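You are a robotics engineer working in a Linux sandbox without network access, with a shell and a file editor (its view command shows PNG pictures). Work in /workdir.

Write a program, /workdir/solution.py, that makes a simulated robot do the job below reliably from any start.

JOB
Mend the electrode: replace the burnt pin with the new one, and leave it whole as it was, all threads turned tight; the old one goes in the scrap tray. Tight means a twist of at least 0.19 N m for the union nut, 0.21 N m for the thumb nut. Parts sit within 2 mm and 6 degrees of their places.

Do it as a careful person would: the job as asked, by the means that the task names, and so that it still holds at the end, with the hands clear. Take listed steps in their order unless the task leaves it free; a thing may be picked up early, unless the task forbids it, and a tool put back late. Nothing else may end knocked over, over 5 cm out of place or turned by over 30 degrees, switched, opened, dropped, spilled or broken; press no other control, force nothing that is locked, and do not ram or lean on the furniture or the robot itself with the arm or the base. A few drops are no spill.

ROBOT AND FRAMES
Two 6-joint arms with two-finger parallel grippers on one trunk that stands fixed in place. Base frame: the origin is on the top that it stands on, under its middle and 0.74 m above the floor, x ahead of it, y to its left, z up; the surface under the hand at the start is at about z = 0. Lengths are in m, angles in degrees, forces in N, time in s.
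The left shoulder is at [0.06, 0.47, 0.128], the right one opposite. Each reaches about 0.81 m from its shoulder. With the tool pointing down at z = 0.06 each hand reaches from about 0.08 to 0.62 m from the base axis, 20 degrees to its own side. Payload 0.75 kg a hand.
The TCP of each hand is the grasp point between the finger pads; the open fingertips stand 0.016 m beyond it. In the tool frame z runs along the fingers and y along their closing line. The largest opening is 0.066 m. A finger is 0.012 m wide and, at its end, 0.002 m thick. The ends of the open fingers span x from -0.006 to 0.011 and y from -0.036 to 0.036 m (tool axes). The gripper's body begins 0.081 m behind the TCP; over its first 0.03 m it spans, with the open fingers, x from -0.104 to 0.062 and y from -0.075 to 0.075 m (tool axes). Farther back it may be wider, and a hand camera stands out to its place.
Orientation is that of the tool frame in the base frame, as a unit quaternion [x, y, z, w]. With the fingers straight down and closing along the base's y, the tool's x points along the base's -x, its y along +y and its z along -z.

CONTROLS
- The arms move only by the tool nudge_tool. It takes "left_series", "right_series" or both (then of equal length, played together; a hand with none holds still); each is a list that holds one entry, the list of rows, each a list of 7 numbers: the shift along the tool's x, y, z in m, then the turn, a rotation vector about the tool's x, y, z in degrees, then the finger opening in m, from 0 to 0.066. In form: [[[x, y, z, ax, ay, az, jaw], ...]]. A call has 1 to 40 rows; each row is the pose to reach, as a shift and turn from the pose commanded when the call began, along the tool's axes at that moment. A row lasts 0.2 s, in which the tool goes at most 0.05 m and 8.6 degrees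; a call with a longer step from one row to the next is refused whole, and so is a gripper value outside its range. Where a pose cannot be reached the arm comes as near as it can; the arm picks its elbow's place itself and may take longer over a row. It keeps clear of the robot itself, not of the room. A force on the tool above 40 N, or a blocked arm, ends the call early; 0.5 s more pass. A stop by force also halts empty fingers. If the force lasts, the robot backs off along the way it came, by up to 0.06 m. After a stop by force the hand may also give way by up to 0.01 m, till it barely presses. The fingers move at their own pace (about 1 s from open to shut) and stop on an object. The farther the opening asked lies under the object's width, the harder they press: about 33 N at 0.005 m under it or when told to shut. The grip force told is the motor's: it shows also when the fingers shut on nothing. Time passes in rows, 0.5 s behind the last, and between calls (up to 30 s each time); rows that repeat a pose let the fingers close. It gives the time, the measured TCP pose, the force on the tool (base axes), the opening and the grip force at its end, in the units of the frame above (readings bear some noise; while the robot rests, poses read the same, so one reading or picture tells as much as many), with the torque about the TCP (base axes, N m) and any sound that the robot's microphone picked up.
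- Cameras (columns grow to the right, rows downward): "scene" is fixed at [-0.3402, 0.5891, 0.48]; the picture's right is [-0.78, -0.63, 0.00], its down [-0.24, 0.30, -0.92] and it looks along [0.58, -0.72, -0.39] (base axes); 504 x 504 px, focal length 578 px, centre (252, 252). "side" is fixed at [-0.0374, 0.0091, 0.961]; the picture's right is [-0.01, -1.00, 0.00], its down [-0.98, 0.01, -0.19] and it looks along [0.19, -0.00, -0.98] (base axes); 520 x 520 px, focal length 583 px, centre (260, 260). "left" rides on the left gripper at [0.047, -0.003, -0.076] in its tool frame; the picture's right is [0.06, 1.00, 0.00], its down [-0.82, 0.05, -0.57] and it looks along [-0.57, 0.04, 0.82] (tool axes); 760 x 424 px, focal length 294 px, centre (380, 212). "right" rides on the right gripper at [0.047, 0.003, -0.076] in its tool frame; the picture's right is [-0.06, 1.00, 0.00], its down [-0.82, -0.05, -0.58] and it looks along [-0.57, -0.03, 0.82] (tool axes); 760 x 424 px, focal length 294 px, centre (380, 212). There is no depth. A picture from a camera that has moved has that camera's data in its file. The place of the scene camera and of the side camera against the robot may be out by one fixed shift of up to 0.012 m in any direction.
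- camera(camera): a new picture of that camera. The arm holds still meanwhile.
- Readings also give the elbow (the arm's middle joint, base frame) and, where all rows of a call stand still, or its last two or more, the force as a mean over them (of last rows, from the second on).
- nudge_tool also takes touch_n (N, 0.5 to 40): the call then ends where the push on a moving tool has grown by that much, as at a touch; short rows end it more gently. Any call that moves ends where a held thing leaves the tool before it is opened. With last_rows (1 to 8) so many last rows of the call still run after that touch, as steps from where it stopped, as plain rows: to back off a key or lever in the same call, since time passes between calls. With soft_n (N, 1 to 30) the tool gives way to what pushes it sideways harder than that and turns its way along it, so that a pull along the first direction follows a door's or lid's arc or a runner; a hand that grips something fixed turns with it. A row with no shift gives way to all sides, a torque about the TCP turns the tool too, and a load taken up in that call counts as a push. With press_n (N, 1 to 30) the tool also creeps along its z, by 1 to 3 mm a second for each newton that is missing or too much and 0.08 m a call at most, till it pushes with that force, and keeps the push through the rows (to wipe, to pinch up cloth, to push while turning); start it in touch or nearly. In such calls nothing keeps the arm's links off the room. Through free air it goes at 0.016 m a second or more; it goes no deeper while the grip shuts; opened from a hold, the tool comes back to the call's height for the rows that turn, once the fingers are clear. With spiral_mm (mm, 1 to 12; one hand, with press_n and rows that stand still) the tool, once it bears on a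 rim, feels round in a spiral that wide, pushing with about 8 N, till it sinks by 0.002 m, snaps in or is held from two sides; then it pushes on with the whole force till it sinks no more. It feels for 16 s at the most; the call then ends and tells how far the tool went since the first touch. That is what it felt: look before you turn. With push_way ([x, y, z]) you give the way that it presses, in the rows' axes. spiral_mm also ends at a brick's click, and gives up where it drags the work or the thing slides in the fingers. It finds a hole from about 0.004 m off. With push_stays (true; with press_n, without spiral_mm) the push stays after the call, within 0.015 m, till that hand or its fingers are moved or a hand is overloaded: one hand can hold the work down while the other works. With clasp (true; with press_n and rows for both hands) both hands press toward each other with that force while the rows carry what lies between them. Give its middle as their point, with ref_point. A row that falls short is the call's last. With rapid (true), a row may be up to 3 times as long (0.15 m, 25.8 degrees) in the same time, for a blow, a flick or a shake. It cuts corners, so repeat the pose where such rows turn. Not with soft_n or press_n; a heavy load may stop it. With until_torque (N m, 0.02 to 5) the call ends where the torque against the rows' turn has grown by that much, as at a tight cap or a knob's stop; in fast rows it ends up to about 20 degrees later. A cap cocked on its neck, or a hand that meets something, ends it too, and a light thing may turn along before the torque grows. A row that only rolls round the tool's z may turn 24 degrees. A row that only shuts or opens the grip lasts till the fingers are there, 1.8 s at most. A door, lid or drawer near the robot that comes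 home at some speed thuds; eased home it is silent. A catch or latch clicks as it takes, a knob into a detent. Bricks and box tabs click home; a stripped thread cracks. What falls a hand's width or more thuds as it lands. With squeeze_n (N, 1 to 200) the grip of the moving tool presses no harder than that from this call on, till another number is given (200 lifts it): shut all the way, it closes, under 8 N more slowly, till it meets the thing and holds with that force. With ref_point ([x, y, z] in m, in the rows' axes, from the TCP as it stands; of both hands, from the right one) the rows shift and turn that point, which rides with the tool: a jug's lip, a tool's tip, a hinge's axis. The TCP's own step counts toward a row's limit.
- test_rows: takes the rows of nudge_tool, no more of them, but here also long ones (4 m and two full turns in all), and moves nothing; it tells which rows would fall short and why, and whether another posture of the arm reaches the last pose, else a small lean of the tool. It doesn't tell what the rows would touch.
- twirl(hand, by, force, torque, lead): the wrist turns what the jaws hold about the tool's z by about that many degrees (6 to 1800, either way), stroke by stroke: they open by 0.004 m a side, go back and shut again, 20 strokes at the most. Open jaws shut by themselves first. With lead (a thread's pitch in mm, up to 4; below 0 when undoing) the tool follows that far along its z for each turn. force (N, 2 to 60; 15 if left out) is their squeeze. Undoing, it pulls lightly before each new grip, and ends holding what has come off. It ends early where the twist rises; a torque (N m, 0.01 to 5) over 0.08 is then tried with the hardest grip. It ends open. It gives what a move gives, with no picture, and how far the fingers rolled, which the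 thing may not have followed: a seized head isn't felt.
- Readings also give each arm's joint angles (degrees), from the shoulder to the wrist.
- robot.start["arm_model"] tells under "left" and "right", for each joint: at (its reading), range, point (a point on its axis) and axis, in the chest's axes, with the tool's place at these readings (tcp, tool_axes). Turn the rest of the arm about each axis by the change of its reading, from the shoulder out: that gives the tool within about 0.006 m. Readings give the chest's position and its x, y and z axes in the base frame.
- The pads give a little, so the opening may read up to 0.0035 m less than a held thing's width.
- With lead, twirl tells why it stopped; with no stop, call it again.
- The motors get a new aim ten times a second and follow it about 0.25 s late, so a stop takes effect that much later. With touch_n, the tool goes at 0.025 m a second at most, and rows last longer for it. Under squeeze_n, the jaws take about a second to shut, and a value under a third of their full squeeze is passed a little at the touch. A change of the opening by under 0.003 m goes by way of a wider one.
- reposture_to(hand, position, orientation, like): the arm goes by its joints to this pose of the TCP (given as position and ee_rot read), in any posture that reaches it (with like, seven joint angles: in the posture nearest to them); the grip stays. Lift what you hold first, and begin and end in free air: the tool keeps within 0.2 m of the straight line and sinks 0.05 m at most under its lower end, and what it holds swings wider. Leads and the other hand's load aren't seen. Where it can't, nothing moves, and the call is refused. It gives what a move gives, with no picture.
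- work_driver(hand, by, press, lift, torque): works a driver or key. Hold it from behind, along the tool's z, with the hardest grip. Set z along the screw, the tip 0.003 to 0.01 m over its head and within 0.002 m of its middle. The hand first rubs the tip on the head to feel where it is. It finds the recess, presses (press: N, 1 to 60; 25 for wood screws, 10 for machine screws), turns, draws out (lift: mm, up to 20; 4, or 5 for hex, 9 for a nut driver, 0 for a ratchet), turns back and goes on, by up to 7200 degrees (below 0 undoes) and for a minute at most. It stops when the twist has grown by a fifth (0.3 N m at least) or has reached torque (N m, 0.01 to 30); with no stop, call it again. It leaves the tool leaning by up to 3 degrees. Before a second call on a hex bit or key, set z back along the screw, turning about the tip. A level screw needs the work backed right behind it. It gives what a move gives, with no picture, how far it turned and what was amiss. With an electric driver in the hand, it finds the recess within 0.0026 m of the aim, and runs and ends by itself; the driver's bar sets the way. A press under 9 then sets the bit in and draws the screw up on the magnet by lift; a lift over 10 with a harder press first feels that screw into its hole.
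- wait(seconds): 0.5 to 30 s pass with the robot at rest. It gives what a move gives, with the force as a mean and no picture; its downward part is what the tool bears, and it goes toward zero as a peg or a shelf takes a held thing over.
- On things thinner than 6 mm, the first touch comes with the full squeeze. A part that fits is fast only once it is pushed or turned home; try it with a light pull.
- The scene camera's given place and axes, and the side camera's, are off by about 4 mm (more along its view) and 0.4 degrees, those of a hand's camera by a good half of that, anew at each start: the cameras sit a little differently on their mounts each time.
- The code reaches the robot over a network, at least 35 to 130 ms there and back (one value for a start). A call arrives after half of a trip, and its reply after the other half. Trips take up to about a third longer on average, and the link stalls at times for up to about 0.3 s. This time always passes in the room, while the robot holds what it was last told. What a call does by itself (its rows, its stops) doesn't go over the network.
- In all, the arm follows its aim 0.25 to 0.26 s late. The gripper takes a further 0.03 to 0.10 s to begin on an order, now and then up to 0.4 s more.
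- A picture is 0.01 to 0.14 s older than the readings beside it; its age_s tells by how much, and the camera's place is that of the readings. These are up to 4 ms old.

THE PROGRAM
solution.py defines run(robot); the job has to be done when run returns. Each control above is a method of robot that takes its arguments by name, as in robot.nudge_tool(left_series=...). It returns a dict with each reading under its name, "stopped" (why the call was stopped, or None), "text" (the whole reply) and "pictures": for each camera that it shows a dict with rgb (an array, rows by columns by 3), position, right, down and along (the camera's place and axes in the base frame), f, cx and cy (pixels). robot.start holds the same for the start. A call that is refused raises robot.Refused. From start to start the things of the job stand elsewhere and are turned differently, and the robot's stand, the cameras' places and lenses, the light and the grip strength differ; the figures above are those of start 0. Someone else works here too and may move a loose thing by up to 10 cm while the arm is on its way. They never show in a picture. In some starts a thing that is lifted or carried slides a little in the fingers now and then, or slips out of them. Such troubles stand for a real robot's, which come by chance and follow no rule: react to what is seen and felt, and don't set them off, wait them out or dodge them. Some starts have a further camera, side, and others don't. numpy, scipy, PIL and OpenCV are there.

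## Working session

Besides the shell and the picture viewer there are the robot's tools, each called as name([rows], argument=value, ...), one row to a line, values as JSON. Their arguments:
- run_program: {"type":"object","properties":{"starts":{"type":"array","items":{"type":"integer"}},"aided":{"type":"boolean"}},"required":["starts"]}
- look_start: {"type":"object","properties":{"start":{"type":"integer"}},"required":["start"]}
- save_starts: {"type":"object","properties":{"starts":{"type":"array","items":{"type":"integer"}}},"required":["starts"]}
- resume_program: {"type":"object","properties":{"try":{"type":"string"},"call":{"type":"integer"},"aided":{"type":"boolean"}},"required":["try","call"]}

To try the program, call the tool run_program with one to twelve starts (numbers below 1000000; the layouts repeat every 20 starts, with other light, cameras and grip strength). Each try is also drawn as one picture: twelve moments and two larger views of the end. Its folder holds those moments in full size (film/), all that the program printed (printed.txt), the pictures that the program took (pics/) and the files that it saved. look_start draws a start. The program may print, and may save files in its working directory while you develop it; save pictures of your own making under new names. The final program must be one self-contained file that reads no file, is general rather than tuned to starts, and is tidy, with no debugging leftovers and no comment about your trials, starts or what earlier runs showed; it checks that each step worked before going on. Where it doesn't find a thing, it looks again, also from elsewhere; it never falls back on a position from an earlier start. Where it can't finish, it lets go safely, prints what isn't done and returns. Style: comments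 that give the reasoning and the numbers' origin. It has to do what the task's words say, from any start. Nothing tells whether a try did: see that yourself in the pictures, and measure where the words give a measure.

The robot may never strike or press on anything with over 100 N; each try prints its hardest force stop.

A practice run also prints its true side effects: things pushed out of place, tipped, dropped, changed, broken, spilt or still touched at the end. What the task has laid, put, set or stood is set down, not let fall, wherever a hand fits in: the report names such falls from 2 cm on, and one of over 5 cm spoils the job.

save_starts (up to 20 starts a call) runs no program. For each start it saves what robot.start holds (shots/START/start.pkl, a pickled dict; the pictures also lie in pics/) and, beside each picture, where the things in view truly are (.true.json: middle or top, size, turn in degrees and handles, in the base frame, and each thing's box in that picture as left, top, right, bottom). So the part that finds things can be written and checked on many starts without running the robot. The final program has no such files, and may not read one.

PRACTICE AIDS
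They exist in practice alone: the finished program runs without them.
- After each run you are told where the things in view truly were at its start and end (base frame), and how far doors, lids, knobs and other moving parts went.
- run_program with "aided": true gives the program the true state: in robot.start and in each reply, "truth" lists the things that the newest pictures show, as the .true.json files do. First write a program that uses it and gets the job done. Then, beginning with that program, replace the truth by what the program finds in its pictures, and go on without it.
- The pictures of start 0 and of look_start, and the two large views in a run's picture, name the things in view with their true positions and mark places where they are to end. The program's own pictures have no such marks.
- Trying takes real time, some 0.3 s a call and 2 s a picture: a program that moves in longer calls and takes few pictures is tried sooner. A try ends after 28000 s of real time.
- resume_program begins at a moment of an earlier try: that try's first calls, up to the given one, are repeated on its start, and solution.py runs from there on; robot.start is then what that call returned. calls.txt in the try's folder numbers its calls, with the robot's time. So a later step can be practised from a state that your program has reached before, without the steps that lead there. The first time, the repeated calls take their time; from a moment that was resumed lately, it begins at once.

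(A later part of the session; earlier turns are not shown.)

```bash
cd /workdir; cat dev/p3_arm.py
```

```text
# ---------------------------------------------------------------- one arm: true pose and exact moves

# The camera in the tool's frame, as the task gives it (mm, and the picture's right and line of sight).
MOUNTS = {'left': ((47, -3, -76), (0.0598, 0.9982, 0), (-0.5738, 0.0349, 0.8183)),
          'right': ((47, 3, -76), (-0.0598, 0.9982, 0), (-0.5738, -0.0349, 0.8183))}
JOINTS = [0, 1, 3, 4, 5, 6]   # the third of the seven listed joints is fixed
WIDE_OPEN = 0.066
# How far each joint stays behind its command through friction, as seen in slow steps to and fro.
SLACK = np.array([0.15, 0.65, 0.42, 0.15, 0.25, 0.2]) * DEG


class Trouble(Exception):
    """A step could not be done."""


class Slipped(Trouble):
    """The part has left the fingers."""


class Arm:
    """Knows where the hand truly is. The readings are put right by 20 unknowns, learnt from pictures:
    the joints' zeros (6), the sag of shoulder and elbow with reach (2), the arm's stand against the
    jig (6) and the camera's seat on the hand (6)."""

    def __init__(self, robot, name):
        self.robot, self.name = robot, name
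        model, chest = robot.start['arm_model'][name], np.array(robot.start['chest position'])
        self.home = np.array(model['at'])[JOINTS] * DEG
        self.limits = np.array(model['range'])[JOINTS] * DEG
        self.points = np.array(model['point'])[JOINTS] + chest
        self.axes = np.array(model['axis'])[JOINTS]
        self.axes /= np.linalg.norm(self.axes, axis=1, keepdims=True)
        self.home_tool = pose(robot.start[name + '_position'],
                              Rotation.from_matrix(np.array(model['tool_axes']).T).as_matrix())
        self.shoulder = self.points[1]
        self.side = np.sign(self.shoulder[1])
        self.clockwise = np.sign(self.axes[5] @ self.home_tool[:3, 2])   # the arms are mirror images
        place, right, along = (np.array(v, float) for v in MOUNTS[name])
        self.mount = pose(place * MM, Rotation.from_matrix(np.c_[right, np.cross(along, right), along]).as_matrix())
        self.errors = np.zeros(20)
        # The task's 2 to 6 degrees at the tool come to about 1.5 degrees a joint. The stand is loose
        # along the bench, because the jig's place is fixed from a first, rough sighting.
        self.prior = np.diag(1 / np.r_[np.array([0.7, 0.7, 1, 1.5, 1.5, 2]) * DEG, 0.01, 0.01,
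                                       np.array([25, 25, 1]) * MM, np.array([0.3, 0.3, 4]) * DEG,
                                       [1.7 * MM] * 3, [0.2 * DEG] * 3] ** 2)
        self.doubt = np.linalg.inv(self.prior)
        self.sightings = []
        self.holding, self.in_hand, self.practised = None, None, False
        self.take(robot.start)
        self.jaw = min(WIDE_OPEN, self.opening)
        # Rows count from the commanded pose, which is never told: it is tracked for each joint,
        # together with the joint's slack, by a Kalman filter.
        self.command, self.slack = self.q.copy(), SLACK.copy()
        self.track = np.array([np.diag([s / 2, s / 4]) ** 2 for s in SLACK])

    # ---- kinematics

    def chain(self, q):
        """The tool's pose for joint angles q, and the joints' axes and points."""
        T, axes, points = np.eye(4), [], []
        for axis, point, angle in zip(self.axes, self.points, q - self.home):
            axes.append(T[:3, :3] @ axis)
            points.append(apply(T, point))
            rot = turn(axis * angle)
            T = T @ pose(point - rot @ point, rot)
        return T @ self.home_tool, np.array(axes), np.array(points)

    def model(self, q, errors):
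        """The true tool pose for the readings q, and its twist (tool axes) per joint and per unknown."""
        _, axes, points = self.chain(q)
        lever = (np.cross(points[4] - points[1:3], [0, 0, -1]) * axes[1:3]).sum(1)
        T, axes, points = self.chain(q + errors[:6] + np.r_[0, lever * errors[6:8], 0, 0, 0])
        per_joint = adjoint(inv(T)) @ np.c_[np.cross(points, axes), axes].T
        T = twist(errors[8:14]) @ T
        return T, per_joint, np.c_[per_joint, per_joint[:, 1:3] * lever, adjoint(inv(T))]

    def solve(self, goal, q, errors):
        """Joint angles near q that bring the tool to the goal, or None if there are none."""
        for _ in range(30):
            T, per_joint, _ = self.model(q, errors)
            miss = untwist(inv(T) @ goal)
            if np.abs(miss).max() < 1e-5:
                return q
            step = np.linalg.solve(per_joint.T @ per_joint + 1e-6 * np.eye(6), per_joint.T @ miss)
            q = q + step / max(1, np.abs(step).max() / 0.4)
        return None

    def take(self, reply):
        """Keeps a reply's readings. The angles come in 0.1 degrees, the pose finer: so use the pose."""
        self.reply = reply
        read = pose(reply[self.name + '_position'], Rotation.from_quat(reply[self.name + '_ee_rot']).as_matrix())
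        q = np.array(reply[self.name + '_joint angles'])[JOINTS] * DEG
        fine = self.solve(read, q, np.zeros(20))
        self.q = q if fine is None else fine
        self.opening = reply[self.name + '_opening']
        self.torque = reply[self.name + '_wrist_torque'][2]

    @property
    def tool(self):
        return self.model(self.q, self.errors)[0]

    @property
    def calibrated(self):
        return any(q is not None for q, *_ in self.sightings)

    @property
    def rolled(self):
        """The last joint's angle, clockwise from above."""
        return self.clockwise * self.q[5]

    @property
    def lens(self):
        """The camera in the tool's frame."""
        return self.mount @ twist(self.errors[14:])

    # ---- learning from pictures

    def look(self):
        view = View(self.robot.camera(camera=self.name)['pictures'][self.name])
        view.arm, view.q, view.opening = self, self.q, self.opening
        if all(q is not None for q, *_ in self.sightings) and not self.holding:
            self.learn_lens(view)
        view.mask_fingers(inv(self.lens), self.opening)
        return view

    def camera(self, view):
        """Where the camera stood for this picture, by all that has been learnt up to now."""
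        return self.model(view.q, self.errors)[0] @ self.lens

    def expect(self, q, thing, errors):
        """A thing's pose in the camera's frame, and how it twists with each unknown. With q None the
        thing is the tool itself."""
        lens = self.mount @ twist(errors[14:])
        if q is None:
            return inv(lens), -np.c_[np.zeros((6, 14)), adjoint(lens)]
        tool, _, per_unknown = self.model(q, errors)
        back = inv(thing) @ tool
        return inv(back @ lens), -np.c_[adjoint(back) @ per_unknown, adjoint(back @ lens)]

    def learn(self, q, thing, fit):
        """Adds a sighting and fits the unknowns anew. The model is good near where it was fitted, so
        a sighting counts the less the farther from here it was made; one that is at odds with the
        rest counts less too."""
        weak = np.linalg.inv(spread(20, 10))
        self.sightings.append((q, thing, fit.T @ twist(np.linalg.solve(fit.information + weak, fit.pull)),
                               np.linalg.inv(fit.information + weak)))
        for round_ in range(4):
            here = self.tool
            normal, right = self.prior.copy(), -self.prior @ self.errors
            for q, thing, seen, noise in self.sightings[:6] + self.sightings[6:][-24:]:
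                expected, J = self.expect(q, thing, self.errors)
                if q is not None:
                    tool = thing @ inv(expected) @ inv(self.lens)
                    away = untwist(inv(here) @ tool)
                    away = np.linalg.norm(away[:3]) + 0.02 * np.linalg.norm(away[3:])
                    carry = adjoint(inv(thing) @ tool)
                    noise = noise + carry @ spread(0.1 + 8 * away, 0.08 + 2 * away) @ carry.T
                weight = np.linalg.inv(noise)
                miss = untwist(inv(expected) @ seen)
                if round_:
                    weight = weight / (1 + miss @ weight @ miss / 12)
                normal += J.T @ weight @ J
                right += J.T @ weight @ miss
            self.errors = self.errors + np.linalg.solve(normal, right)
        self.doubt = np.linalg.inv(normal)

    def learn_lens(self, view):
        """Finds the camera's seat from where the empty fingers show in its picture."""
        expected, J = self.expect(None, None, self.errors)
        fit = view.fit(expected, J @ self.doubt @ J.T, finger_edges(view.opening), (), expected,
                       (10, 8, 6, 4, 2.5, 1.5, 1, 0.7))
        if fit.share > 0.75:
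            self.learn(None, None, fit)

    # ---- moving

    def posture(self, goal):
        """Joint angles for the goal with the wrist bent down and clear of all stops, or None."""
        q = np.r_[self.q[:3], 0, 80 * DEG, 0]
        q[5] = self.clockwise * wrap(yaw_of(self.chain(q)[0]) - yaw_of(goal))
        q = self.solve(goal, q, self.errors)
        if q is not None:
            q[5] = wrap(q[5])
            # Nearly stretched (elbow under 25 degrees) or with a straight wrist, small moves of the tool
            # take large ones of the joints.
            if (np.abs(q - self.limits.mean(1)) < np.ptp(self.limits, axis=1) / 2 - 6 * DEG).all() \
                    and q[2] > 25 * DEG and q[4] > 15 * DEG:
                return q
        return None

    def play(self, rows, **options):
        """Plays rows and tells whether they ran to their end."""
        try:
            self.take(self.robot.nudge_tool(**{self.name + '_series': [np.array(rows, float).tolist()]}, **options))
        except self.robot.Refused as refusal:
            raise Trouble(f'a move of the {self.name} arm was refused: {refusal}') from None
        if self.reply['stopped']:
            self.lose_track()
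        if self.holding and (self.opening < 0.003 or 'left the tool' in (self.reply['stopped'] or '')):
            raise Slipped(f'the {self.holding.name} slipped out of the {self.name} hand')
        return not self.reply['stopped']

    def send(self, commands, **options):
        """Plays commanded joint angles as rows."""
        while commands:
            back, rows = inv(self.chain(self.command)[0]), []
            for q in commands[:40]:
                x = untwist(back @ self.chain(q)[0])
                if np.linalg.norm(x[3:]) > 165 * DEG:   # past a half turn the rotation vector would flip
                    break
                rows.append([*x[:3], *x[3:] / DEG, self.jaw])
            if not self.play(rows, **options):
                return False
            self.command, commands = commands[len(rows) - 1].copy(), commands[len(rows):]
        return True

    def lose_track(self):
        """After a call that set the command by itself, take it to be where the arm is."""
        self.command = self.q.copy()
        self.track[:, 0, 0] += self.slack ** 2

    def path(self, goals, step):
        """Joint angles along straight lines through the goals, `step` apart, easing in at the end."""
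        path, start = [self.q], self.tool
        for goal in goals:
            x = untwist(inv(start) @ goal)
            count = int(np.ceil(max(np.linalg.norm(x[:3]) / step, np.linalg.norm(x[3:]) / (7 * DEG), 1)))
            shares = list(np.arange(1, count + 1) / count)
            if goal is goals[-1] and np.linalg.norm(x[:3]) > 0.004:
                shares[-1:] = [1 - 0.35 / count, 1 - 0.1 / count, 1]
            for share in shares:
                q = self.solve(start @ twist(share * x), path[-1], self.errors)
                if q is None:
                    raise Trouble(f'the {self.name} arm does not reach {goal[:3, 3].round(3)}')
                path.append(q)
            start = goal

    def move(self, *goals, step=0.025, free=True, **options):
        """Moves the true tool through the goals. Each joint is commanded ahead by its slack; at the end
        the command is taken back to the middle of the slack, so that the arm neither creeps on nor
        leans. `free` says that nothing will hold it back, so its lag tells the command and the slack."""
        path = self.path(goals, step)
        way, mark, commands = np.zeros(6), path[0].copy(), []
        for q in path[1:]:
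            moved = np.abs(q - mark) > 0.02 * DEG
            way[moved], mark[moved] = np.sign(q - mark)[moved], q[moved]
            commands.append(q + way * self.slack)
        commands += [commands[-1]] * 2 + [path[-1]]
        if not self.send(self.thin(commands), **options):
            return False
        self.track[:, 0, 0] += (0.04 * DEG) ** 2 + (0.004 * np.abs(path[-1] - path[0])) ** 2
        self.track[:, 1, 1] += (0.03 * SLACK) ** 2
        for j in np.nonzero(free * way)[0]:
            # The joint stopped one true slack short of the command that was held.
            h = np.array([1, -way[j]])
            gain = self.track[j] @ h / (h @ self.track[j] @ h + (0.06 * DEG) ** 2)
            shift, more = gain * (self.q[j] - path[-1][j])
            self.command[j] += shift
            self.slack[j] = np.clip(self.slack[j] + more, 0.5 * SLACK[j], 2.5 * SLACK[j])
            self.track[j] -= np.outer(gain, h @ self.track[j])
        return True

    def thin(self, commands):
        """Splits each step that is longer than a row may be (0.05 m, 8.6 degrees)."""
        rows, last = [], self.command
        for q in commands:
            x = untwist(inv(self.chain(last)[0]) @ self.chain(q)[0])
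            count = int(max(np.linalg.norm(x[:3]) / 0.045, np.linalg.norm(x[3:]) / (8 * DEG))) + 1
            rows += [last + (q - last) * k / count for k in range(1, count + 1)]
            last = q
        return rows

    def miss(self, goal):
        """How far the tool is from the goal: the shift in the base's axes, and the angle."""
        tool = self.tool
        return goal[:3, 3] - tool[:3, 3], np.linalg.norm(untwist(inv(tool) @ goal)[3:])

    def settle(self, goal, within=0.5 * MM):
        """Corrects until the tool stands on the goal; the height may be off by twice as much."""
        for _ in range(5):
            shift, angle = self.miss(goal)
            if np.hypot(*shift[:2]) < within and abs(shift[2]) < 2 * within and angle < within / MM * DEG:
                return
            self.move(goal)

    def set_jaw(self, jaw):
        self.jaw = min(jaw, WIDE_OPEN)
        self.play([[0, 0, 0, 0, 0, 0, self.jaw]] * 2)

    def roll(self, angle, jaw, rise=0.0, rate=23 * DEG, hold=0, **options):
        """Sets the jaw, then turns the last joint alone (clockwise from above if positive), rising along
        the tool's axis as a nut does on its thread."""
        self.jaw = jaw
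        shares = [*np.linspace(0, 1, int(abs(angle) / rate) + 2), *[1] * hold]
        if not self.play([[0, 0, -rise * share, 0, 0, angle * share / DEG, jaw] for share in shares], **options):
            return False
        self.command = self.solve(self.chain(self.command)[0] @ pose(-rise * UP), self.command, np.zeros(20))
        self.command = self.command + [0, 0, 0, 0, 0, self.clockwise * angle]
        return True
```

```bash
cd /workdir; cat dev/p4_things.py
```

```text
# ---------------------------------------------------------------- the things of the job

# Hues in degrees. The bench and the steel parts have too little colour to count as any of them.
RED, BROWN, COPPER, BRASS = (-12, 11), (12, 32), (12, 36), (34, 66)


class Thing:
    """A thing with its shape, its pose T (None while unknown), its tint, the tilts in degrees that it
    can rest at, and the turn after which it looks the same (0 if it is round)."""

    def __init__(self, name, shape, tint=None, rests=(0,), period=0, T=None):
        self.name, self.shape, self.tint, self.rests, self.period, self.T = name, shape, tint, rests, period, T
        self.astray = False   # true when it has fallen, or is for another reason not at T
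        self.clouds = [solid.cloud() for solid in shape]
        self.cloud = np.vstack(self.clouds)
        self.low, self.high = self.cloud.min(0), self.cloud.max(0)
        self.middle = (self.low + self.high) / 2
        self.size = np.linalg.norm(self.high - self.middle)

    @property
    def place(self):
        return apply(self.T, self.middle)

    def resting(self, xy, floor, rot):
        """Its pose when it lies turned by rot on a floor of that height, with its middle over xy."""
        return pose([*(xy[:2] - (rot @ self.middle)[:2]), floor - (self.cloud @ rot[2]).min()], rot)

    def turns(self, tilt):
        """The ways it can be turned at this tilt, close enough for a fit to bridge the gaps."""
        period = self.period if tilt % 180 == 0 else 360
        return [turn(yaw * DEG * UP) @ turn([0, tilt * DEG, 0])
                for yaw in np.arange(0, max(period, 1), 10 if self.size > 0.03 else 20)]


class Part(Thing):
    """A part of the electrode. In mm: its seat on the jig (x, z), the height at which its foot comes
    free of the rest, its width between the fingers, the TCP's height over its foot for a grip from
    above, the height of the place to grip it by when it has fallen over, and the lift at which the
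    loose part inside it, if taken along, can still drop back. A nut has a thread: its pitch in mm
    and the number of turns."""

    def __init__(self, name, shape, tint, rests, seat, free, width, grip, belly, parted=0, thread=None, tight=0,
                 period=0):
        super().__init__(name, shape, tint, rests, period)
        self.seat = pose([seat[0] * MM, 0, seat[1] * MM])
        self.free, self.width, self.grip, self.belly, self.parted = np.array([free, width, grip, belly, parted]) * MM
        self.pitch, self.turns_on = (thread[0] * MM, thread[1]) if thread else (0, 0)
        # Where it comes to rest when it is dropped into place: a nut on the start of its thread.
        self.loose = raised(self.seat, self.pitch * self.turns_on)
        # In the tool's frame when it is gripped from above, on the middle of the pads.
        self.upright_hold = inv(fingers_down([PAD[0], 0, self.grip], 0))
        self.undone = 0.0   # turns from its seat
        self.jaw, self.tight = min(self.width + 0.014, WIDE_OPEN), tight

    def gap(self, T, points):
        """How near it comes at pose T to the points or to the bench."""
        return min(box_gap(apply(inv(T), points), self.low, self.high), apply(T, corners(self.low, self.high))[:, 2].min())


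# All sizes are in mm, measured from hand camera pictures taken from several sides. The jig's frame is on
# the bench under the electrode's axis, with x along the plate.
STUDS = (58, -58)
PLATE_TOP, TRAY_FLOOR, HOLDER_FLOOR = 10 * MM, 4 * MM, 4 * MM
JIG = ([Solid(0, 9.3, 1.5, 'tb', core=(84, 54)), Solid(10, 26, 21, ''), Solid(26, 59.9, 14.9, 'th', holes=[(0, 0, 8.9)])]
       + [Solid(10, 11, 7.4, 't', at=(x, y)) for x in (-75, 75) for y in (-45, 45)]
       + [Solid(10, 72, 8, 'tbs', at=(x, 0)) for x in STUDS] + [Solid(72, 96.8, 3.9, 't', at=(x, 0), r_top=3) for x in STUDS])
TRAY = [Solid(0, 3.9, 8, '', core=(57, 42)), Solid(0, 27.5, 8, 't', core=(57, 42), hollow=True)]
HOLDER = [Solid(0, 16, 5, 'tbh', core=(20, 20), holes=[(0, 0, 8.8)])]
PIN = [Solid(0, 10, 8, 'tbs'), Solid(10, 56, 5, 's'), Solid(56, 66, 5, 'st', r_top=1.2)]
SLEEVE = [Solid(0, 24, 8, 'tbshu', holes=[(0, 0, 5.45)])]
FACE = [Solid(0, 3.6, 14.75, 'tbsu', holes=[(0, 0, 8.9)]), Solid(3.6, 27.8, 11.9, 'tbsh', holes=[(0, 0, 5.75)])]
UNION_NUT = [Solid(0, 12, 20.7, 'bsu', holes=[(0, 0, 15.4)]), Solid(12, 17.9, 20.7, 'tshu', holes=[(0, 0, 12.8)])]
GUARD = [Solid(0, 9.6, 6.9, 'tbh', core=(65, 18), holes=[(0, 0, 14.2)] + [(x, 0, 4.8) for x in STUDS])]
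THUMB_NUT = [Solid(0, 6, 8.9, 'tbsu', holes=[(0, 0, 4.4)]), Solid(6, 17.9, 13.7, 'tbsh', holes=[(0, 0, 4.4)])]
# The robot's trunk: a foot, and a pole that leans back by 1 in 3.
TRUNK = [Solid(0, 50, 48, ''), Solid(50, 95, 40, '')] + [
    Solid(z, z + 10, 19, '', at=((90 - z) / 3, 0)) for z in range(95, 500, 10)]
ARM_FOOT = [Solid(0, 60, 110, '')]


# ---------------------------------------------------------------- room for the hand

TIP = 0.0155                            # the fingertips' z in the tool's frame
PAD = np.array([0.003, 0.0, 0.0115])    # the middle of the pads near the tips, which is where they bear
# The gripper's body fills the span that the task gives only as a cross, as pictures of it show: the
# fingers' rail, the wrist with its bracket, and the camera.
HAND_BOXES = np.array([[[-28, -75, -112], [28, 75, -68]], [[-104, -32, -200], [45, 32, -81]],
                       [[30, -15, -110], [62, 15, -62]]]) * MM


def box_gap(points, low, high):
    """How near the points come to the box; below 0 if one is inside."""
    out = np.maximum(low - points, points - high)
    return (np.linalg.norm(np.maximum(out, 0), axis=1) + np.minimum(out.max(1), 0)).min(initial=1)


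def corners(low, high):
    return np.stack(np.meshgrid(*np.c_[low, high]), -1).reshape(-1, 3)


def hand_gaps(tool, jaw, points):
    """How near the fingers come to the points or to the bench, and how near the rest of the hand. The
    fingertips may graze the bench, so they count as 4 mm farther from it than they are."""
    points = apply(inv(tool), points)
    x, y, z = points.T
    back = np.clip(TIP - z, 0, 0.09)   # the fingers widen from their tips by the slopes of FINGER_EDGES
    fingers = np.max([-0.001 - 0.37 * back - x, x - 0.0085 - 0.2 * back, z - TIP, -0.081 - z,
                      jaw / 2 - np.abs(y), np.abs(y) - jaw / 2 - 0.002 - 0.45 * back], axis=0)
    tips = apply(tool, corners([-0.001, -jaw / 2, TIP], [0.0085, jaw / 2, TIP]))
    return np.array([min(fingers.min(initial=1), tips[:, 2].min() + 0.004),
                     min(min(box_gap(points, *box), apply(tool, corners(*box))[:, 2].min()) for box in HAND_BOXES)])


class Bench:
    """A map of where the bench is bare, in cells of 5 mm."""

    CELL, LOW, HIGH = 0.005, np.array([-0.3, -0.55]), np.array([0.6, 0.55])

    def __init__(self, views, jig, things):
        x, y = np.meshgrid(*(np.arange(a, b, self.CELL) for a, b in zip(self.LOW, self.HIGH)), indexing='ij')
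        self.cells = np.stack([x, y, 0 * x], -1)
        bare = np.zeros(x.shape, np.uint8)
        for view in views:
            back = inv(view.arm.camera(view))
            seen = apply(back, self.cells)
            ok = view.shows(seen)
            u, v = view.project(seen[ok]).round().astype(int).T
            bare[ok] |= self.bare_pixels(view, view.outline(apply(back @ jig.T, jig.cloud), 15))[v, u]
        # Under the known things the bench is taken to go on, since they are reckoned with by their shapes.
        for thing in things:
            points = apply(thing.T, thing.cloud)
            hull = cv2.convexHull(np.stack(self.index(points[points[:, 2] < 0.1])[::-1], 1).astype(np.int32))
            cv2.fillConvexPoly(bare, hull, 1)
            cv2.polylines(bare, [hull], True, 1, 5)
        bare = cv2.morphologyEx(bare, cv2.MORPH_CLOSE, np.ones((5, 5), np.uint8))
        self.room = cv2.distanceTransform(bare, cv2.DIST_L2, 5) * self.CELL
        # What else stands there is of unknown height. It is taken to rise from its border by 2 in 1,
        # a little steeper than the leaflet leans.
        heights = np.minimum(2 * cv2.distanceTransform(1 - bare, cv2.DIST_L2, 5) * self.CELL, 0.27)
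        slope = (self.cells + heights[..., None] * UP)[::3, ::3].reshape(-1, 3)
        self.cloud = slope[(slope[:, 2] > 0) & (slope[:, 2] < 0.27)]

    @staticmethod
    def bare_pixels(view, near_jig):
        """The bench is the patch without edges that lies around the jig, and any other of the same colour."""
        smooth = ~cv2.dilate(view.edgy(0.035).astype(np.uint8), np.ones((3, 3))).astype(bool) & (view.blind == 0)
        count, labels, stats, _ = cv2.connectedComponentsWithStats(smooth.astype(np.uint8), connectivity=4)
        contact = np.bincount(labels[near_jig], minlength=count)
        large = [k for k in np.argsort(-contact) if k and stats[k, cv2.CC_STAT_AREA] > 1500]
        if not large or not contact[large[0]]:
            return np.zeros_like(smooth)
        colours = np.log([view.rgb[labels == k].mean(0) + 1 for k in large])
        return np.isin(labels, [k for k, colour in zip(large, colours)
                                if np.abs(colour - colours[0]).max() < 0.25 and np.ptp(colour - colours[0]) < 0.06])

    def index(self, points):
        return tuple(np.clip(((points[:, :2] - self.LOW) / self.CELL).round().astype(int),
                             0, np.array(self.cells.shape[:2]) - 1).T)

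    def room_at(self, points):
        """How far the points are from the border of the bare bench."""
        return self.room[self.index(points)]

    def surrounds(self, point, radius):
        """Whether much of a circle round the point is bare bench, as it is not round the leaflet's pictures."""
        a = np.arange(16) * np.pi / 8
        return (self.room_at(point[:2] + radius * np.c_[np.cos(a), np.sin(a)]) > 0).mean() > 0.45
```

```bash
cd /workdir; cat dev/p5_scene.py
```

```text
# ---------------------------------------------------------------- where things are, and ways between them

MARGIN = 0.012       # room kept in free moves, which stray by up to 6 mm
CRUISE = 0.075       # m over the bench for longer ways: above any loose thing, wherever it has been moved to
OVER_SEAT = (0.015, 1)   # so near a part's axis, at any height, it may have slid back onto the jig
CEILING = 0.32       # m: about as high as the hands reach with the fingers down
FOUND = 0.58         # share of a shape's edges that a right pose explains at the least


class Scene:
    """Keeps track of all things, looks for them, and moves the hands among them."""

    def __init__(self, robot):
        self.arms = [Arm(robot, name) for name in ('left', 'right')]
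        self.jig, self.trunk = Thing('jig', JIG), Thing('trunk', TRUNK, T=np.eye(4))
        self.feet = [Thing('arm', ARM_FOOT, T=pose([*arm.shoulder[:2], 0])) for arm in self.arms]
        self.tray, self.holder = Thing('scrap tray', TRAY, RED, period=180), Thing('holder', HOLDER, period=90)
        self.thumb_nuts = [Part('thumb nut', THUMB_NUT, BRASS, (0, 51, 90, 180), (x, 82), free=97, width=27.4,
                                grip=18.5, belly=12, thread=(1.25, 6.4), tight=0.21) for x in STUDS]
        self.guard = Part('spatter guard', GUARD, BROWN, (0,), (0, 72), free=106, width=49.8, grip=17, belly=5,
                          period=180)
        self.union_nut = Part('union nut', UNION_NUT, BRASS, (0, 90, 180), (0, 52), free=106, width=41.4, grip=19,
                              belly=9, parted=29, thread=(1.5, 3.05), tight=0.19)
        self.face = Part('electrode face', FACE, COPPER, (0, 97, 180), (0, 60), free=106, width=23.8, grip=24.5,
                         belly=14, parted=20)
        self.sleeve = Part('sleeve', SLEEVE, None, (0, 90), (0, 50), free=106, width=16, grip=28.5, belly=12,
                           parted=14)
        self.old_pin, self.new_pin = (Part(name, PIN, None, (0, 94), (0, 40), free=60, width=10, grip=50, belly=30)
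                                      for name in ('burnt pin', 'new pin'))
        self.assembly = [*self.thumb_nuts, self.guard, self.union_nut, self.face, self.sleeve, self.old_pin]
        self.core = [self.union_nut, self.face, self.sleeve, self.old_pin, self.new_pin]   # each lies round the next
        self.electrode = Thing('electrode', JIG + [solid.moved(part.seat[:3, 3]) for part in self.assembly[:5]
                                                   for solid in part.shape], BROWN, period=180)
        self.things = [self.jig, self.trunk, *self.feet, self.tray, self.holder, self.new_pin, *self.assembly]
        self.bench, self.busy = None, None

    def known(self, *but):
        return [thing for thing in self.things if thing.T is not None and thing not in but]

    def arm_near(self, point):
        return min(self.arms, key=lambda arm: np.linalg.norm(arm.shoulder - point))

    # ---- moving among the things

    def obstacles(self, *but):
        clouds = [apply(thing.T, thing.cloud) for thing in self.known(*but)]
        return np.vstack(clouds + ([self.bench.cloud] if self.bench else []))

    def cleared(self, arm, tool, points):
        """The tool pose, raised till the hand and what it holds have room."""
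        points = points[np.linalg.norm(points[:, :2] - tool[:2, 3], axis=1) < 0.23]
        while tool[2, 3] < CEILING:
            gap = hand_gaps(tool, arm.jaw, points).min()
            if arm.holding:
                gap = min(gap, arm.holding.gap(tool @ arm.in_hand, points))
            if gap > MARGIN:
                break
            tool = raised(tool, max(MARGIN - gap, 0.004))
        return tool

    def travel(self, arm, goal):
        """Goes to the goal, or as far above it as leaves room. The way is straight for the joints, so the
        wrist turns the way that it can, and it is lifted over whatever stands near it."""
        if self.busy not in (None, arm):
            self.rest(self.busy)
        self.busy = arm
        points = self.obstacles(arm.holding)
        goal = self.cleared(arm, goal, points)
        end = arm.posture(goal)
        if end is None:
            raise Trouble(f'the {arm.name} arm does not reach {goal[:3, 3].round(3)}')
        x = untwist(inv(arm.tool) @ goal)
        rows = int(max(np.linalg.norm(x[:3]) / 0.022, np.linalg.norm(x[3:]) / (6 * DEG),
                       abs(end[5] - arm.q[5]) / (9 * DEG))) + 1
        way = [arm.model(q, arm.errors)[0] for q in np.linspace(arm.q, end, 2 * rows + 1)]
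        need = np.array([self.cleared(arm, tool, points)[2, 3] for tool in way])
        # Each needed height holds 15 mm to both sides, since the arm cuts corners, and falls off beyond.
        along = np.r_[0, np.cumsum([np.linalg.norm((a - b)[:2, 3]) + 0.1 * np.linalg.norm((a - b)[:3, 1])
                                    for a, b in zip(way, way[1:])])]
        lifted = need > [tool[2, 3] + 1e-6 for tool in way]
        heights = (np.where(lifted, need, 0) - 1.5 * np.maximum(np.abs(along - along[:, None]) - 0.015, 0)).max(1)
        if along[-1] > 0.03:
            heights = np.maximum(heights, CRUISE + (arm.holding.grip if arm.holding else TIP))
        way = [raised(tool, max(z - tool[2, 3], 0)) for tool, z in zip(way, heights)][::2]
        way = [tool for tool in way if np.abs(tool - arm.tool).max() > 1e-4 and np.abs(tool - goal).max() > 1e-4]
        if not arm.move(*way, goal, step=0.03):
            raise Trouble(f'the {arm.name} arm was stopped on its way: {arm.reply["stopped"]}')

    def rest(self, arm):
        """Back over its own side, where it is out of the other arm's way and above all things."""
        self.busy = arm
        self.travel(arm, fingers_down([0.17, arm.side * 0.31, 0.25], 0))
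        self.busy = None

    def look_down(self, arm, point, yaw=0.0):
        """A picture taken with the open, empty hand at the point, or raised and turned from there as
        little as gives it room; None if that is out of reach."""
        arm.jaw = WIDE_OPEN
        points = self.obstacles()
        goals = [self.cleared(arm, fingers_down(point, yaw + more * DEG), points) for more in (0, 40, -40, 80, -80)]
        for goal in sorted(goals, key=lambda goal: goal[2, 3] + 0.04 * abs(wrap(yaw_of(goal) - yaw))):
            if goal[2, 3] < min(point[2] + 0.12, CEILING) and arm.posture(goal) is not None:
                self.travel(arm, goal)
                return self.look(arm)
        return None

    # ---- seeing

    def look(self, arm):
        """Takes a picture. Where the jig is near, it also tells anew where the hand truly is."""
        view = arm.look()
        if arm.holding:
            arm.holding.T = arm.tool @ arm.in_hand
        if np.linalg.norm((arm.tool - self.jig.T)[:2, 3]) < 0.075:
            self.sight(view, self.jig, self.known(self.jig))
        return view

    def sight(self, view, landmark, others):
        arm, back = view.arm, inv(view.arm.camera(view))
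        expected, J = arm.expect(view.q, self.jig.T, arm.errors)
        carry = adjoint(inv(arm.lens @ expected))
        fit = view.match(expected, J @ arm.doubt @ J.T + carry @ spread(0.5, 0.2) @ carry.T, landmark.shape,
                         [(other.shape, back @ other.T) for other in others])
        if fit.share > FOUND - 0.08:
            arm.learn(view.q, self.jig.T, fit)
        return fit.share > FOUND - 0.08

    def in_front(self, view, thing, T):
        """The other things that may hide this one at pose T, with their poses in the camera's frame."""
        back = inv(view.arm.camera(view))
        here = apply(back @ T, thing.middle)
        others = []
        for other in self.known(thing):
            there = apply(back, other.place)
            nearest = here * np.clip(there @ here / (here @ here), 0, 1)
            if np.linalg.norm(there - nearest) < thing.size + other.size:
                others.append((other.shape, back @ other.T))
        return others

    def fit(self, view, thing, T, doubt, slide=True):
        """Fits the thing near the pose T. The fit's pose is in the bench's frame."""
        camera = view.arm.camera(view)
        fit = view.match(inv(camera) @ T, doubt, thing.shape, self.in_front(view, thing, T), slide)
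        fit.T = camera @ fit.T
        return fit

    def floors(self, point):
        """The heights on which a loose thing may lie near this point."""
        levels = [0.0]
        for thing, level in ((self.jig, PLATE_TOP), (self.tray, TRAY_FLOOR), (self.holder, self.holder.high[2]),
                             (self.guard, self.guard.high[2])):
            if thing.T is not None:
                outside = (np.abs(apply(inv(thing.T), point) - thing.middle) - (thing.high - thing.middle))[:2].max()
                if outside < 0.01:
                    levels.append(thing.T[2, 3] + level)
        return levels

    def guesses(self, view, thing, uv, reach):
        """For each tilt that the thing can rest at, its best pose on the line of sight through uv."""
        camera = view.arm.camera(view)
        eye, ray = camera[:3, 3], camera[:3, :3] @ view.ray(uv)
        floors = {0.0}
        if isinstance(thing, Part):
            floors = {floor for z in (0.01, 0.09) for floor in self.floors(eye + ray * (z - eye[2]) / ray[2])}
        for tilt in thing.rests:
            tried = []
            for floor in floors:
                for rot in thing.turns(tilt):
                    height = apply(thing.resting(eye, floor, rot), thing.middle)[2]
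                    T = thing.resting(eye + ray * (height - eye[2]) / ray[2], floor, rot)
                    slid = view.slide(inv(camera) @ T, thing.shape, reach)
                    place = apply(camera @ slid.T, thing.middle)
                    place = eye + (place - eye) * (height - eye[2]) / (place[2] - eye[2])
                    if not floor or floor in self.floors(place):
                        tried.append((slid.share * slid.count ** 0.25, thing.resting(place, floor, rot)))
            # Before an arm has learnt its errors, the bench seems higher or lower and aslant to it.
            rough = 1 if view.arm.calibrated else 4
            fits = [self.fit(view, thing, T, spread(2 * rough, np.array([1.5 * rough, 1.5 * rough, 10]), T), False)
                    for _, T in sorted(tried, key=lambda pair: -pair[0])[:3]]
            if fits:
                yield max(fits, key=lambda fit: fit.score)

    def spot(self, view, thing):
        """The poses at which the thing shows in this picture, the best first. They are looked for where
        the picture has the thing's tint or, if it has none, edges that no known thing explains."""
        camera = view.arm.camera(view)
        eye, radius = camera[:3, 3], view.f * min(thing.size, 0.05) / camera[2, 3]
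        mask = view.tinted(thing.tint) if thing.tint else view.edgy(0.03)
        for other in self.known(thing):
            seen = inv(camera) @ other.T
            if other in (self.jig, self.tray, self.holder, self.guard) and not (thing.tint and thing.tint == other.tint):
                if not thing.tint:   # a thing may lie on these, so only their own edges are left out
                    mask &= ~view.near_edges(seen, other.shape, 4)
            elif not (isinstance(other, Part) and thing.tint and thing.tint != other.tint):
                for cloud in other.clouds:
                    mask &= ~view.outline(apply(seen, cloud), 3)
        fits, tried = [], 0
        for uv in view.patches(mask, radius, 0.08):
            ray = camera[:3, :3] @ view.ray(uv)
            point = eye + ray * (thing.middle[2] - eye[2]) / ray[2]
            # Beyond 50 degrees from straight down, things are too far off to be made out.
            if tried < 4 and ray[2] < -0.64 and (not self.bench or self.bench.surrounds(point, thing.size + 0.02)):
                fits += self.guesses(view, thing, uv, 0.6 * radius + 4)
                tried += 1
        return sorted((fit for fit in fits if fit.share > FOUND - 0.08), key=lambda fit: -fit.score)

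    def best_spot(self, views, thing):
        """The view that shows the thing best, and its fit there; None if none shows it."""
        found = [(view, fit) for view in views for fit in self.spot(view, thing)[:1] if fit.share > FOUND]
        return max(found, key=lambda pair: pair[1].score, default=None)

    def measure(self, view, thing):
        """Puts the thing's pose right if it shows within some millimetres of where it should be."""
        fit = self.fit(view, thing, thing.T, spread(np.array([3, 3, 1]), np.array([0.7, 0.7, 4]), thing.T))
        # A part on its seat has no more than 2 mm of play.
        found = fit.share > FOUND and (not self.at_seat(thing) or self.at_seat(thing, fit.T))
        if found:
            thing.T = fit.T
        return found

    def at_seat(self, thing, T=None, within=(0.0025, 0.003)):
        """Whether the thing is a part that lies so near its seat, across the axis and along it. One picture
        tells the height to about 1.5 mm, and a part that has not gone home stands 5 mm high or more."""
        if not isinstance(thing, Part):
            return False
        off = ((thing.T if T is None else T) - self.jig.T @ thing.seat)[:3, 3]
        return np.hypot(*off[:2]) < within[0] and abs(off[2]) < within[1]

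    def seated(self, view, part):
        """Whether the picture shows the part on its seat."""
        seat = self.jig.T @ part.seat
        fit = self.fit(view, part, seat, spread(np.array([0.7, 0.7, 3]), np.array([3, 3, 1]), seat), False)
        return fit.share > FOUND - 0.08 and self.at_seat(part, fit.T) and tilt_of(fit.T) < 5 * DEG

    def on_axis(self, view, part):
        """The part's best fit at any height over its seat, where it ends if it sticks or slides back."""
        seat = self.jig.T @ part.seat
        doubt = spread(np.array([0.7, 0.7, 3]), np.array([3, 3, 1]), seat)
        return max((self.fit(view, part, raised(seat, height), doubt, False)
                    for height in np.arange(0, part.free - seat[2, 3], 0.006)), key=lambda fit: fit.score)

    def inspect(self, thing, place):
        """Looks at the place from close above and from two sides, which tells top from bottom, and sets
        the thing's pose if both pictures bear one out."""
        arm, views = self.arm_near(place), []
        for yaw in (0, -80, 80, -160):
            if len(views) < 2:
                view = self.look_down(arm, place + (0.035 + thing.size) * UP, yaw * arm.side * DEG)
                views += [view] if view else []
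        found = []
        for first, second in zip(views, views[::-1]):
            seen = apply(inv(arm.camera(first)), place)
            fits = list(self.guesses(first, thing, first.project(seen), first.f * 0.012 / seen[2]))
            if self.at_seat(thing, pose(place), OVER_SEAT):
                fits.append(self.on_axis(first, thing))
            for fit in fits:
                fit = self.fit(first, thing, fit.T, spread(2, 8), False)   # it may lean on something
                other = self.fit(second, thing, fit.T, spread(1, 2), False)
                if fit.share + other.share > 2 * FOUND:
                    found.append((fit.score + other.score, fit.T @ twist(untwist(inv(fit.T) @ other.T) / 2)))
        if found:
            thing.T = max(found, key=lambda pair: pair[0])[1]
        return bool(found)

    def search(self, thing):
        """Looks for a thing that is not where it was, in strips ever farther from there."""
        was, thing.T = thing.place, None
        if self.at_seat(thing, pose(was), OVER_SEAT) and self.inspect(thing, apply(self.jig.T @ thing.seat, thing.middle)):
            return
        looked = []
        for step in (0, -0.09, 0.09, -0.18, 0.18, -0.27, 0.27):
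            for way, turned in (([1, 0], False), ([0, 1], True)):
                point = np.r_[was[:2] + step * np.array(way), 0.12 + 1.5 * thing.size]
                arm = self.arm_near(point)
                view = self.look_down(arm, point, -turned * arm.side * np.pi / 2)
                for fit in self.spot(view, thing) if view else ():
                    place = apply(fit.T, thing.middle)
                    if all(np.linalg.norm(place - other) > 0.01 for other in looked):
                        looked.append(place)
                        if self.inspect(thing, place):
                            return
        thing.T = pose(was - thing.middle)
        raise Trouble(f'the {thing.name} is nowhere to be seen')

    # ---- the first look round

    def scan(self, arm, x):
        """Pictures from high up over the arm's own half of the bench, looking across it. The clear strip of
        a picture is 0.17 m deep there, so steps of 0.1 m leave no gaps."""
        views = []
        for y in (0.34, 0.24, 0.14):
            self.travel(arm, fingers_down([x, arm.side * y, 0.27], -arm.side * np.pi / 2))
            views.append(arm.look())
        return views

    def survey(self):
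        """Finds the electrode, the tray, the new pin and the bare bench; looks on where one is missing."""
        for arm in self.arms:   # the leaflet, 0.27 m tall, may stand right before the hands
            arm.move(fingers_down([*arm.tool[:2, 3], 0.31], 0), fingers_down([0.17, arm.side * 0.31, 0.28], 0), step=0.035)
        views = []
        for x in (0.14, 0.26, 0.02):
            views += [view for arm in self.arms for view in self.scan(arm, x)]
            if self.make_out(views):
                return
        missing = [thing.name for thing in (self.jig, self.tray, self.holder) if thing.T is None]
        raise Trouble('not found: ' + ', '.join(missing))

    def make_out(self, views):
        if self.jig.T is None and not self.find_electrode(views):
            return False
        for thing in (self.tray, self.holder):
            self.bench = Bench(views, self.jig, self.known())
            found = self.best_spot(views, thing) if thing.T is None else None
            if found:
                thing.T = upright([*found[1].T[:2, 3], 0], yaw_of(found[1].T))
        if self.holder.T is None or self.tray.T is None:
            return False
        self.new_pin.T = raised(self.holder.T, HOLDER_FLOOR)
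        self.bench = Bench(views, self.jig, self.known())
        return True

    def find_electrode(self, views):
        """The first sighting fixes the jig's place for good; all that follows is measured against it."""
        found = [self.best_spot([view for view in views if view.arm is arm], self.electrode) for arm in self.arms]
        if None in found:
            return False
        self.jig.T = upright([*found[0][1].T[:2, 3], 0], yaw_of(found[0][1].T))
        for view, fit in found:
            flipped = abs(wrap(yaw_of(fit.T) - yaw_of(self.jig.T))) > np.pi / 2
            seen = inv(view.arm.camera(view)) @ fit.T @ upright([0, 0, 0], flipped * np.pi)
            view.arm.learn(view.q, self.jig.T, view.match(seen, spread(5, 3), self.electrode.shape, (), False))
        for view in views:
            if view not in dict(found):
                self.sight(view, self.electrode, ())
        stand = twist(np.mean([arm.errors[8:14] for arm in self.arms], axis=0))
        for thing in (self.trunk, *self.feet):
            thing.T = stand @ thing.T
        for part in self.assembly:
            part.T = self.jig.T @ part.seat
        return True

    def calibrate(self, arm):
        """Learns the arm's errors where it will work: over the electrode, from three sides."""
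        seen = 0
        for height, yaw in ((0.18, -60), (0.16, 60), (0.14, 0), (0.16, -30), (0.14, 30)):
            self.travel(arm, fingers_down(self.jig.T[:3, 3] + height * UP, yaw * arm.side * DEG))
            seen += self.sight(arm.look(), self.electrode, ())
            if seen == 3:
                arm.practised = True
                return
        raise Trouble(f'the {arm.name} camera does not make out the electrode from near by')
```

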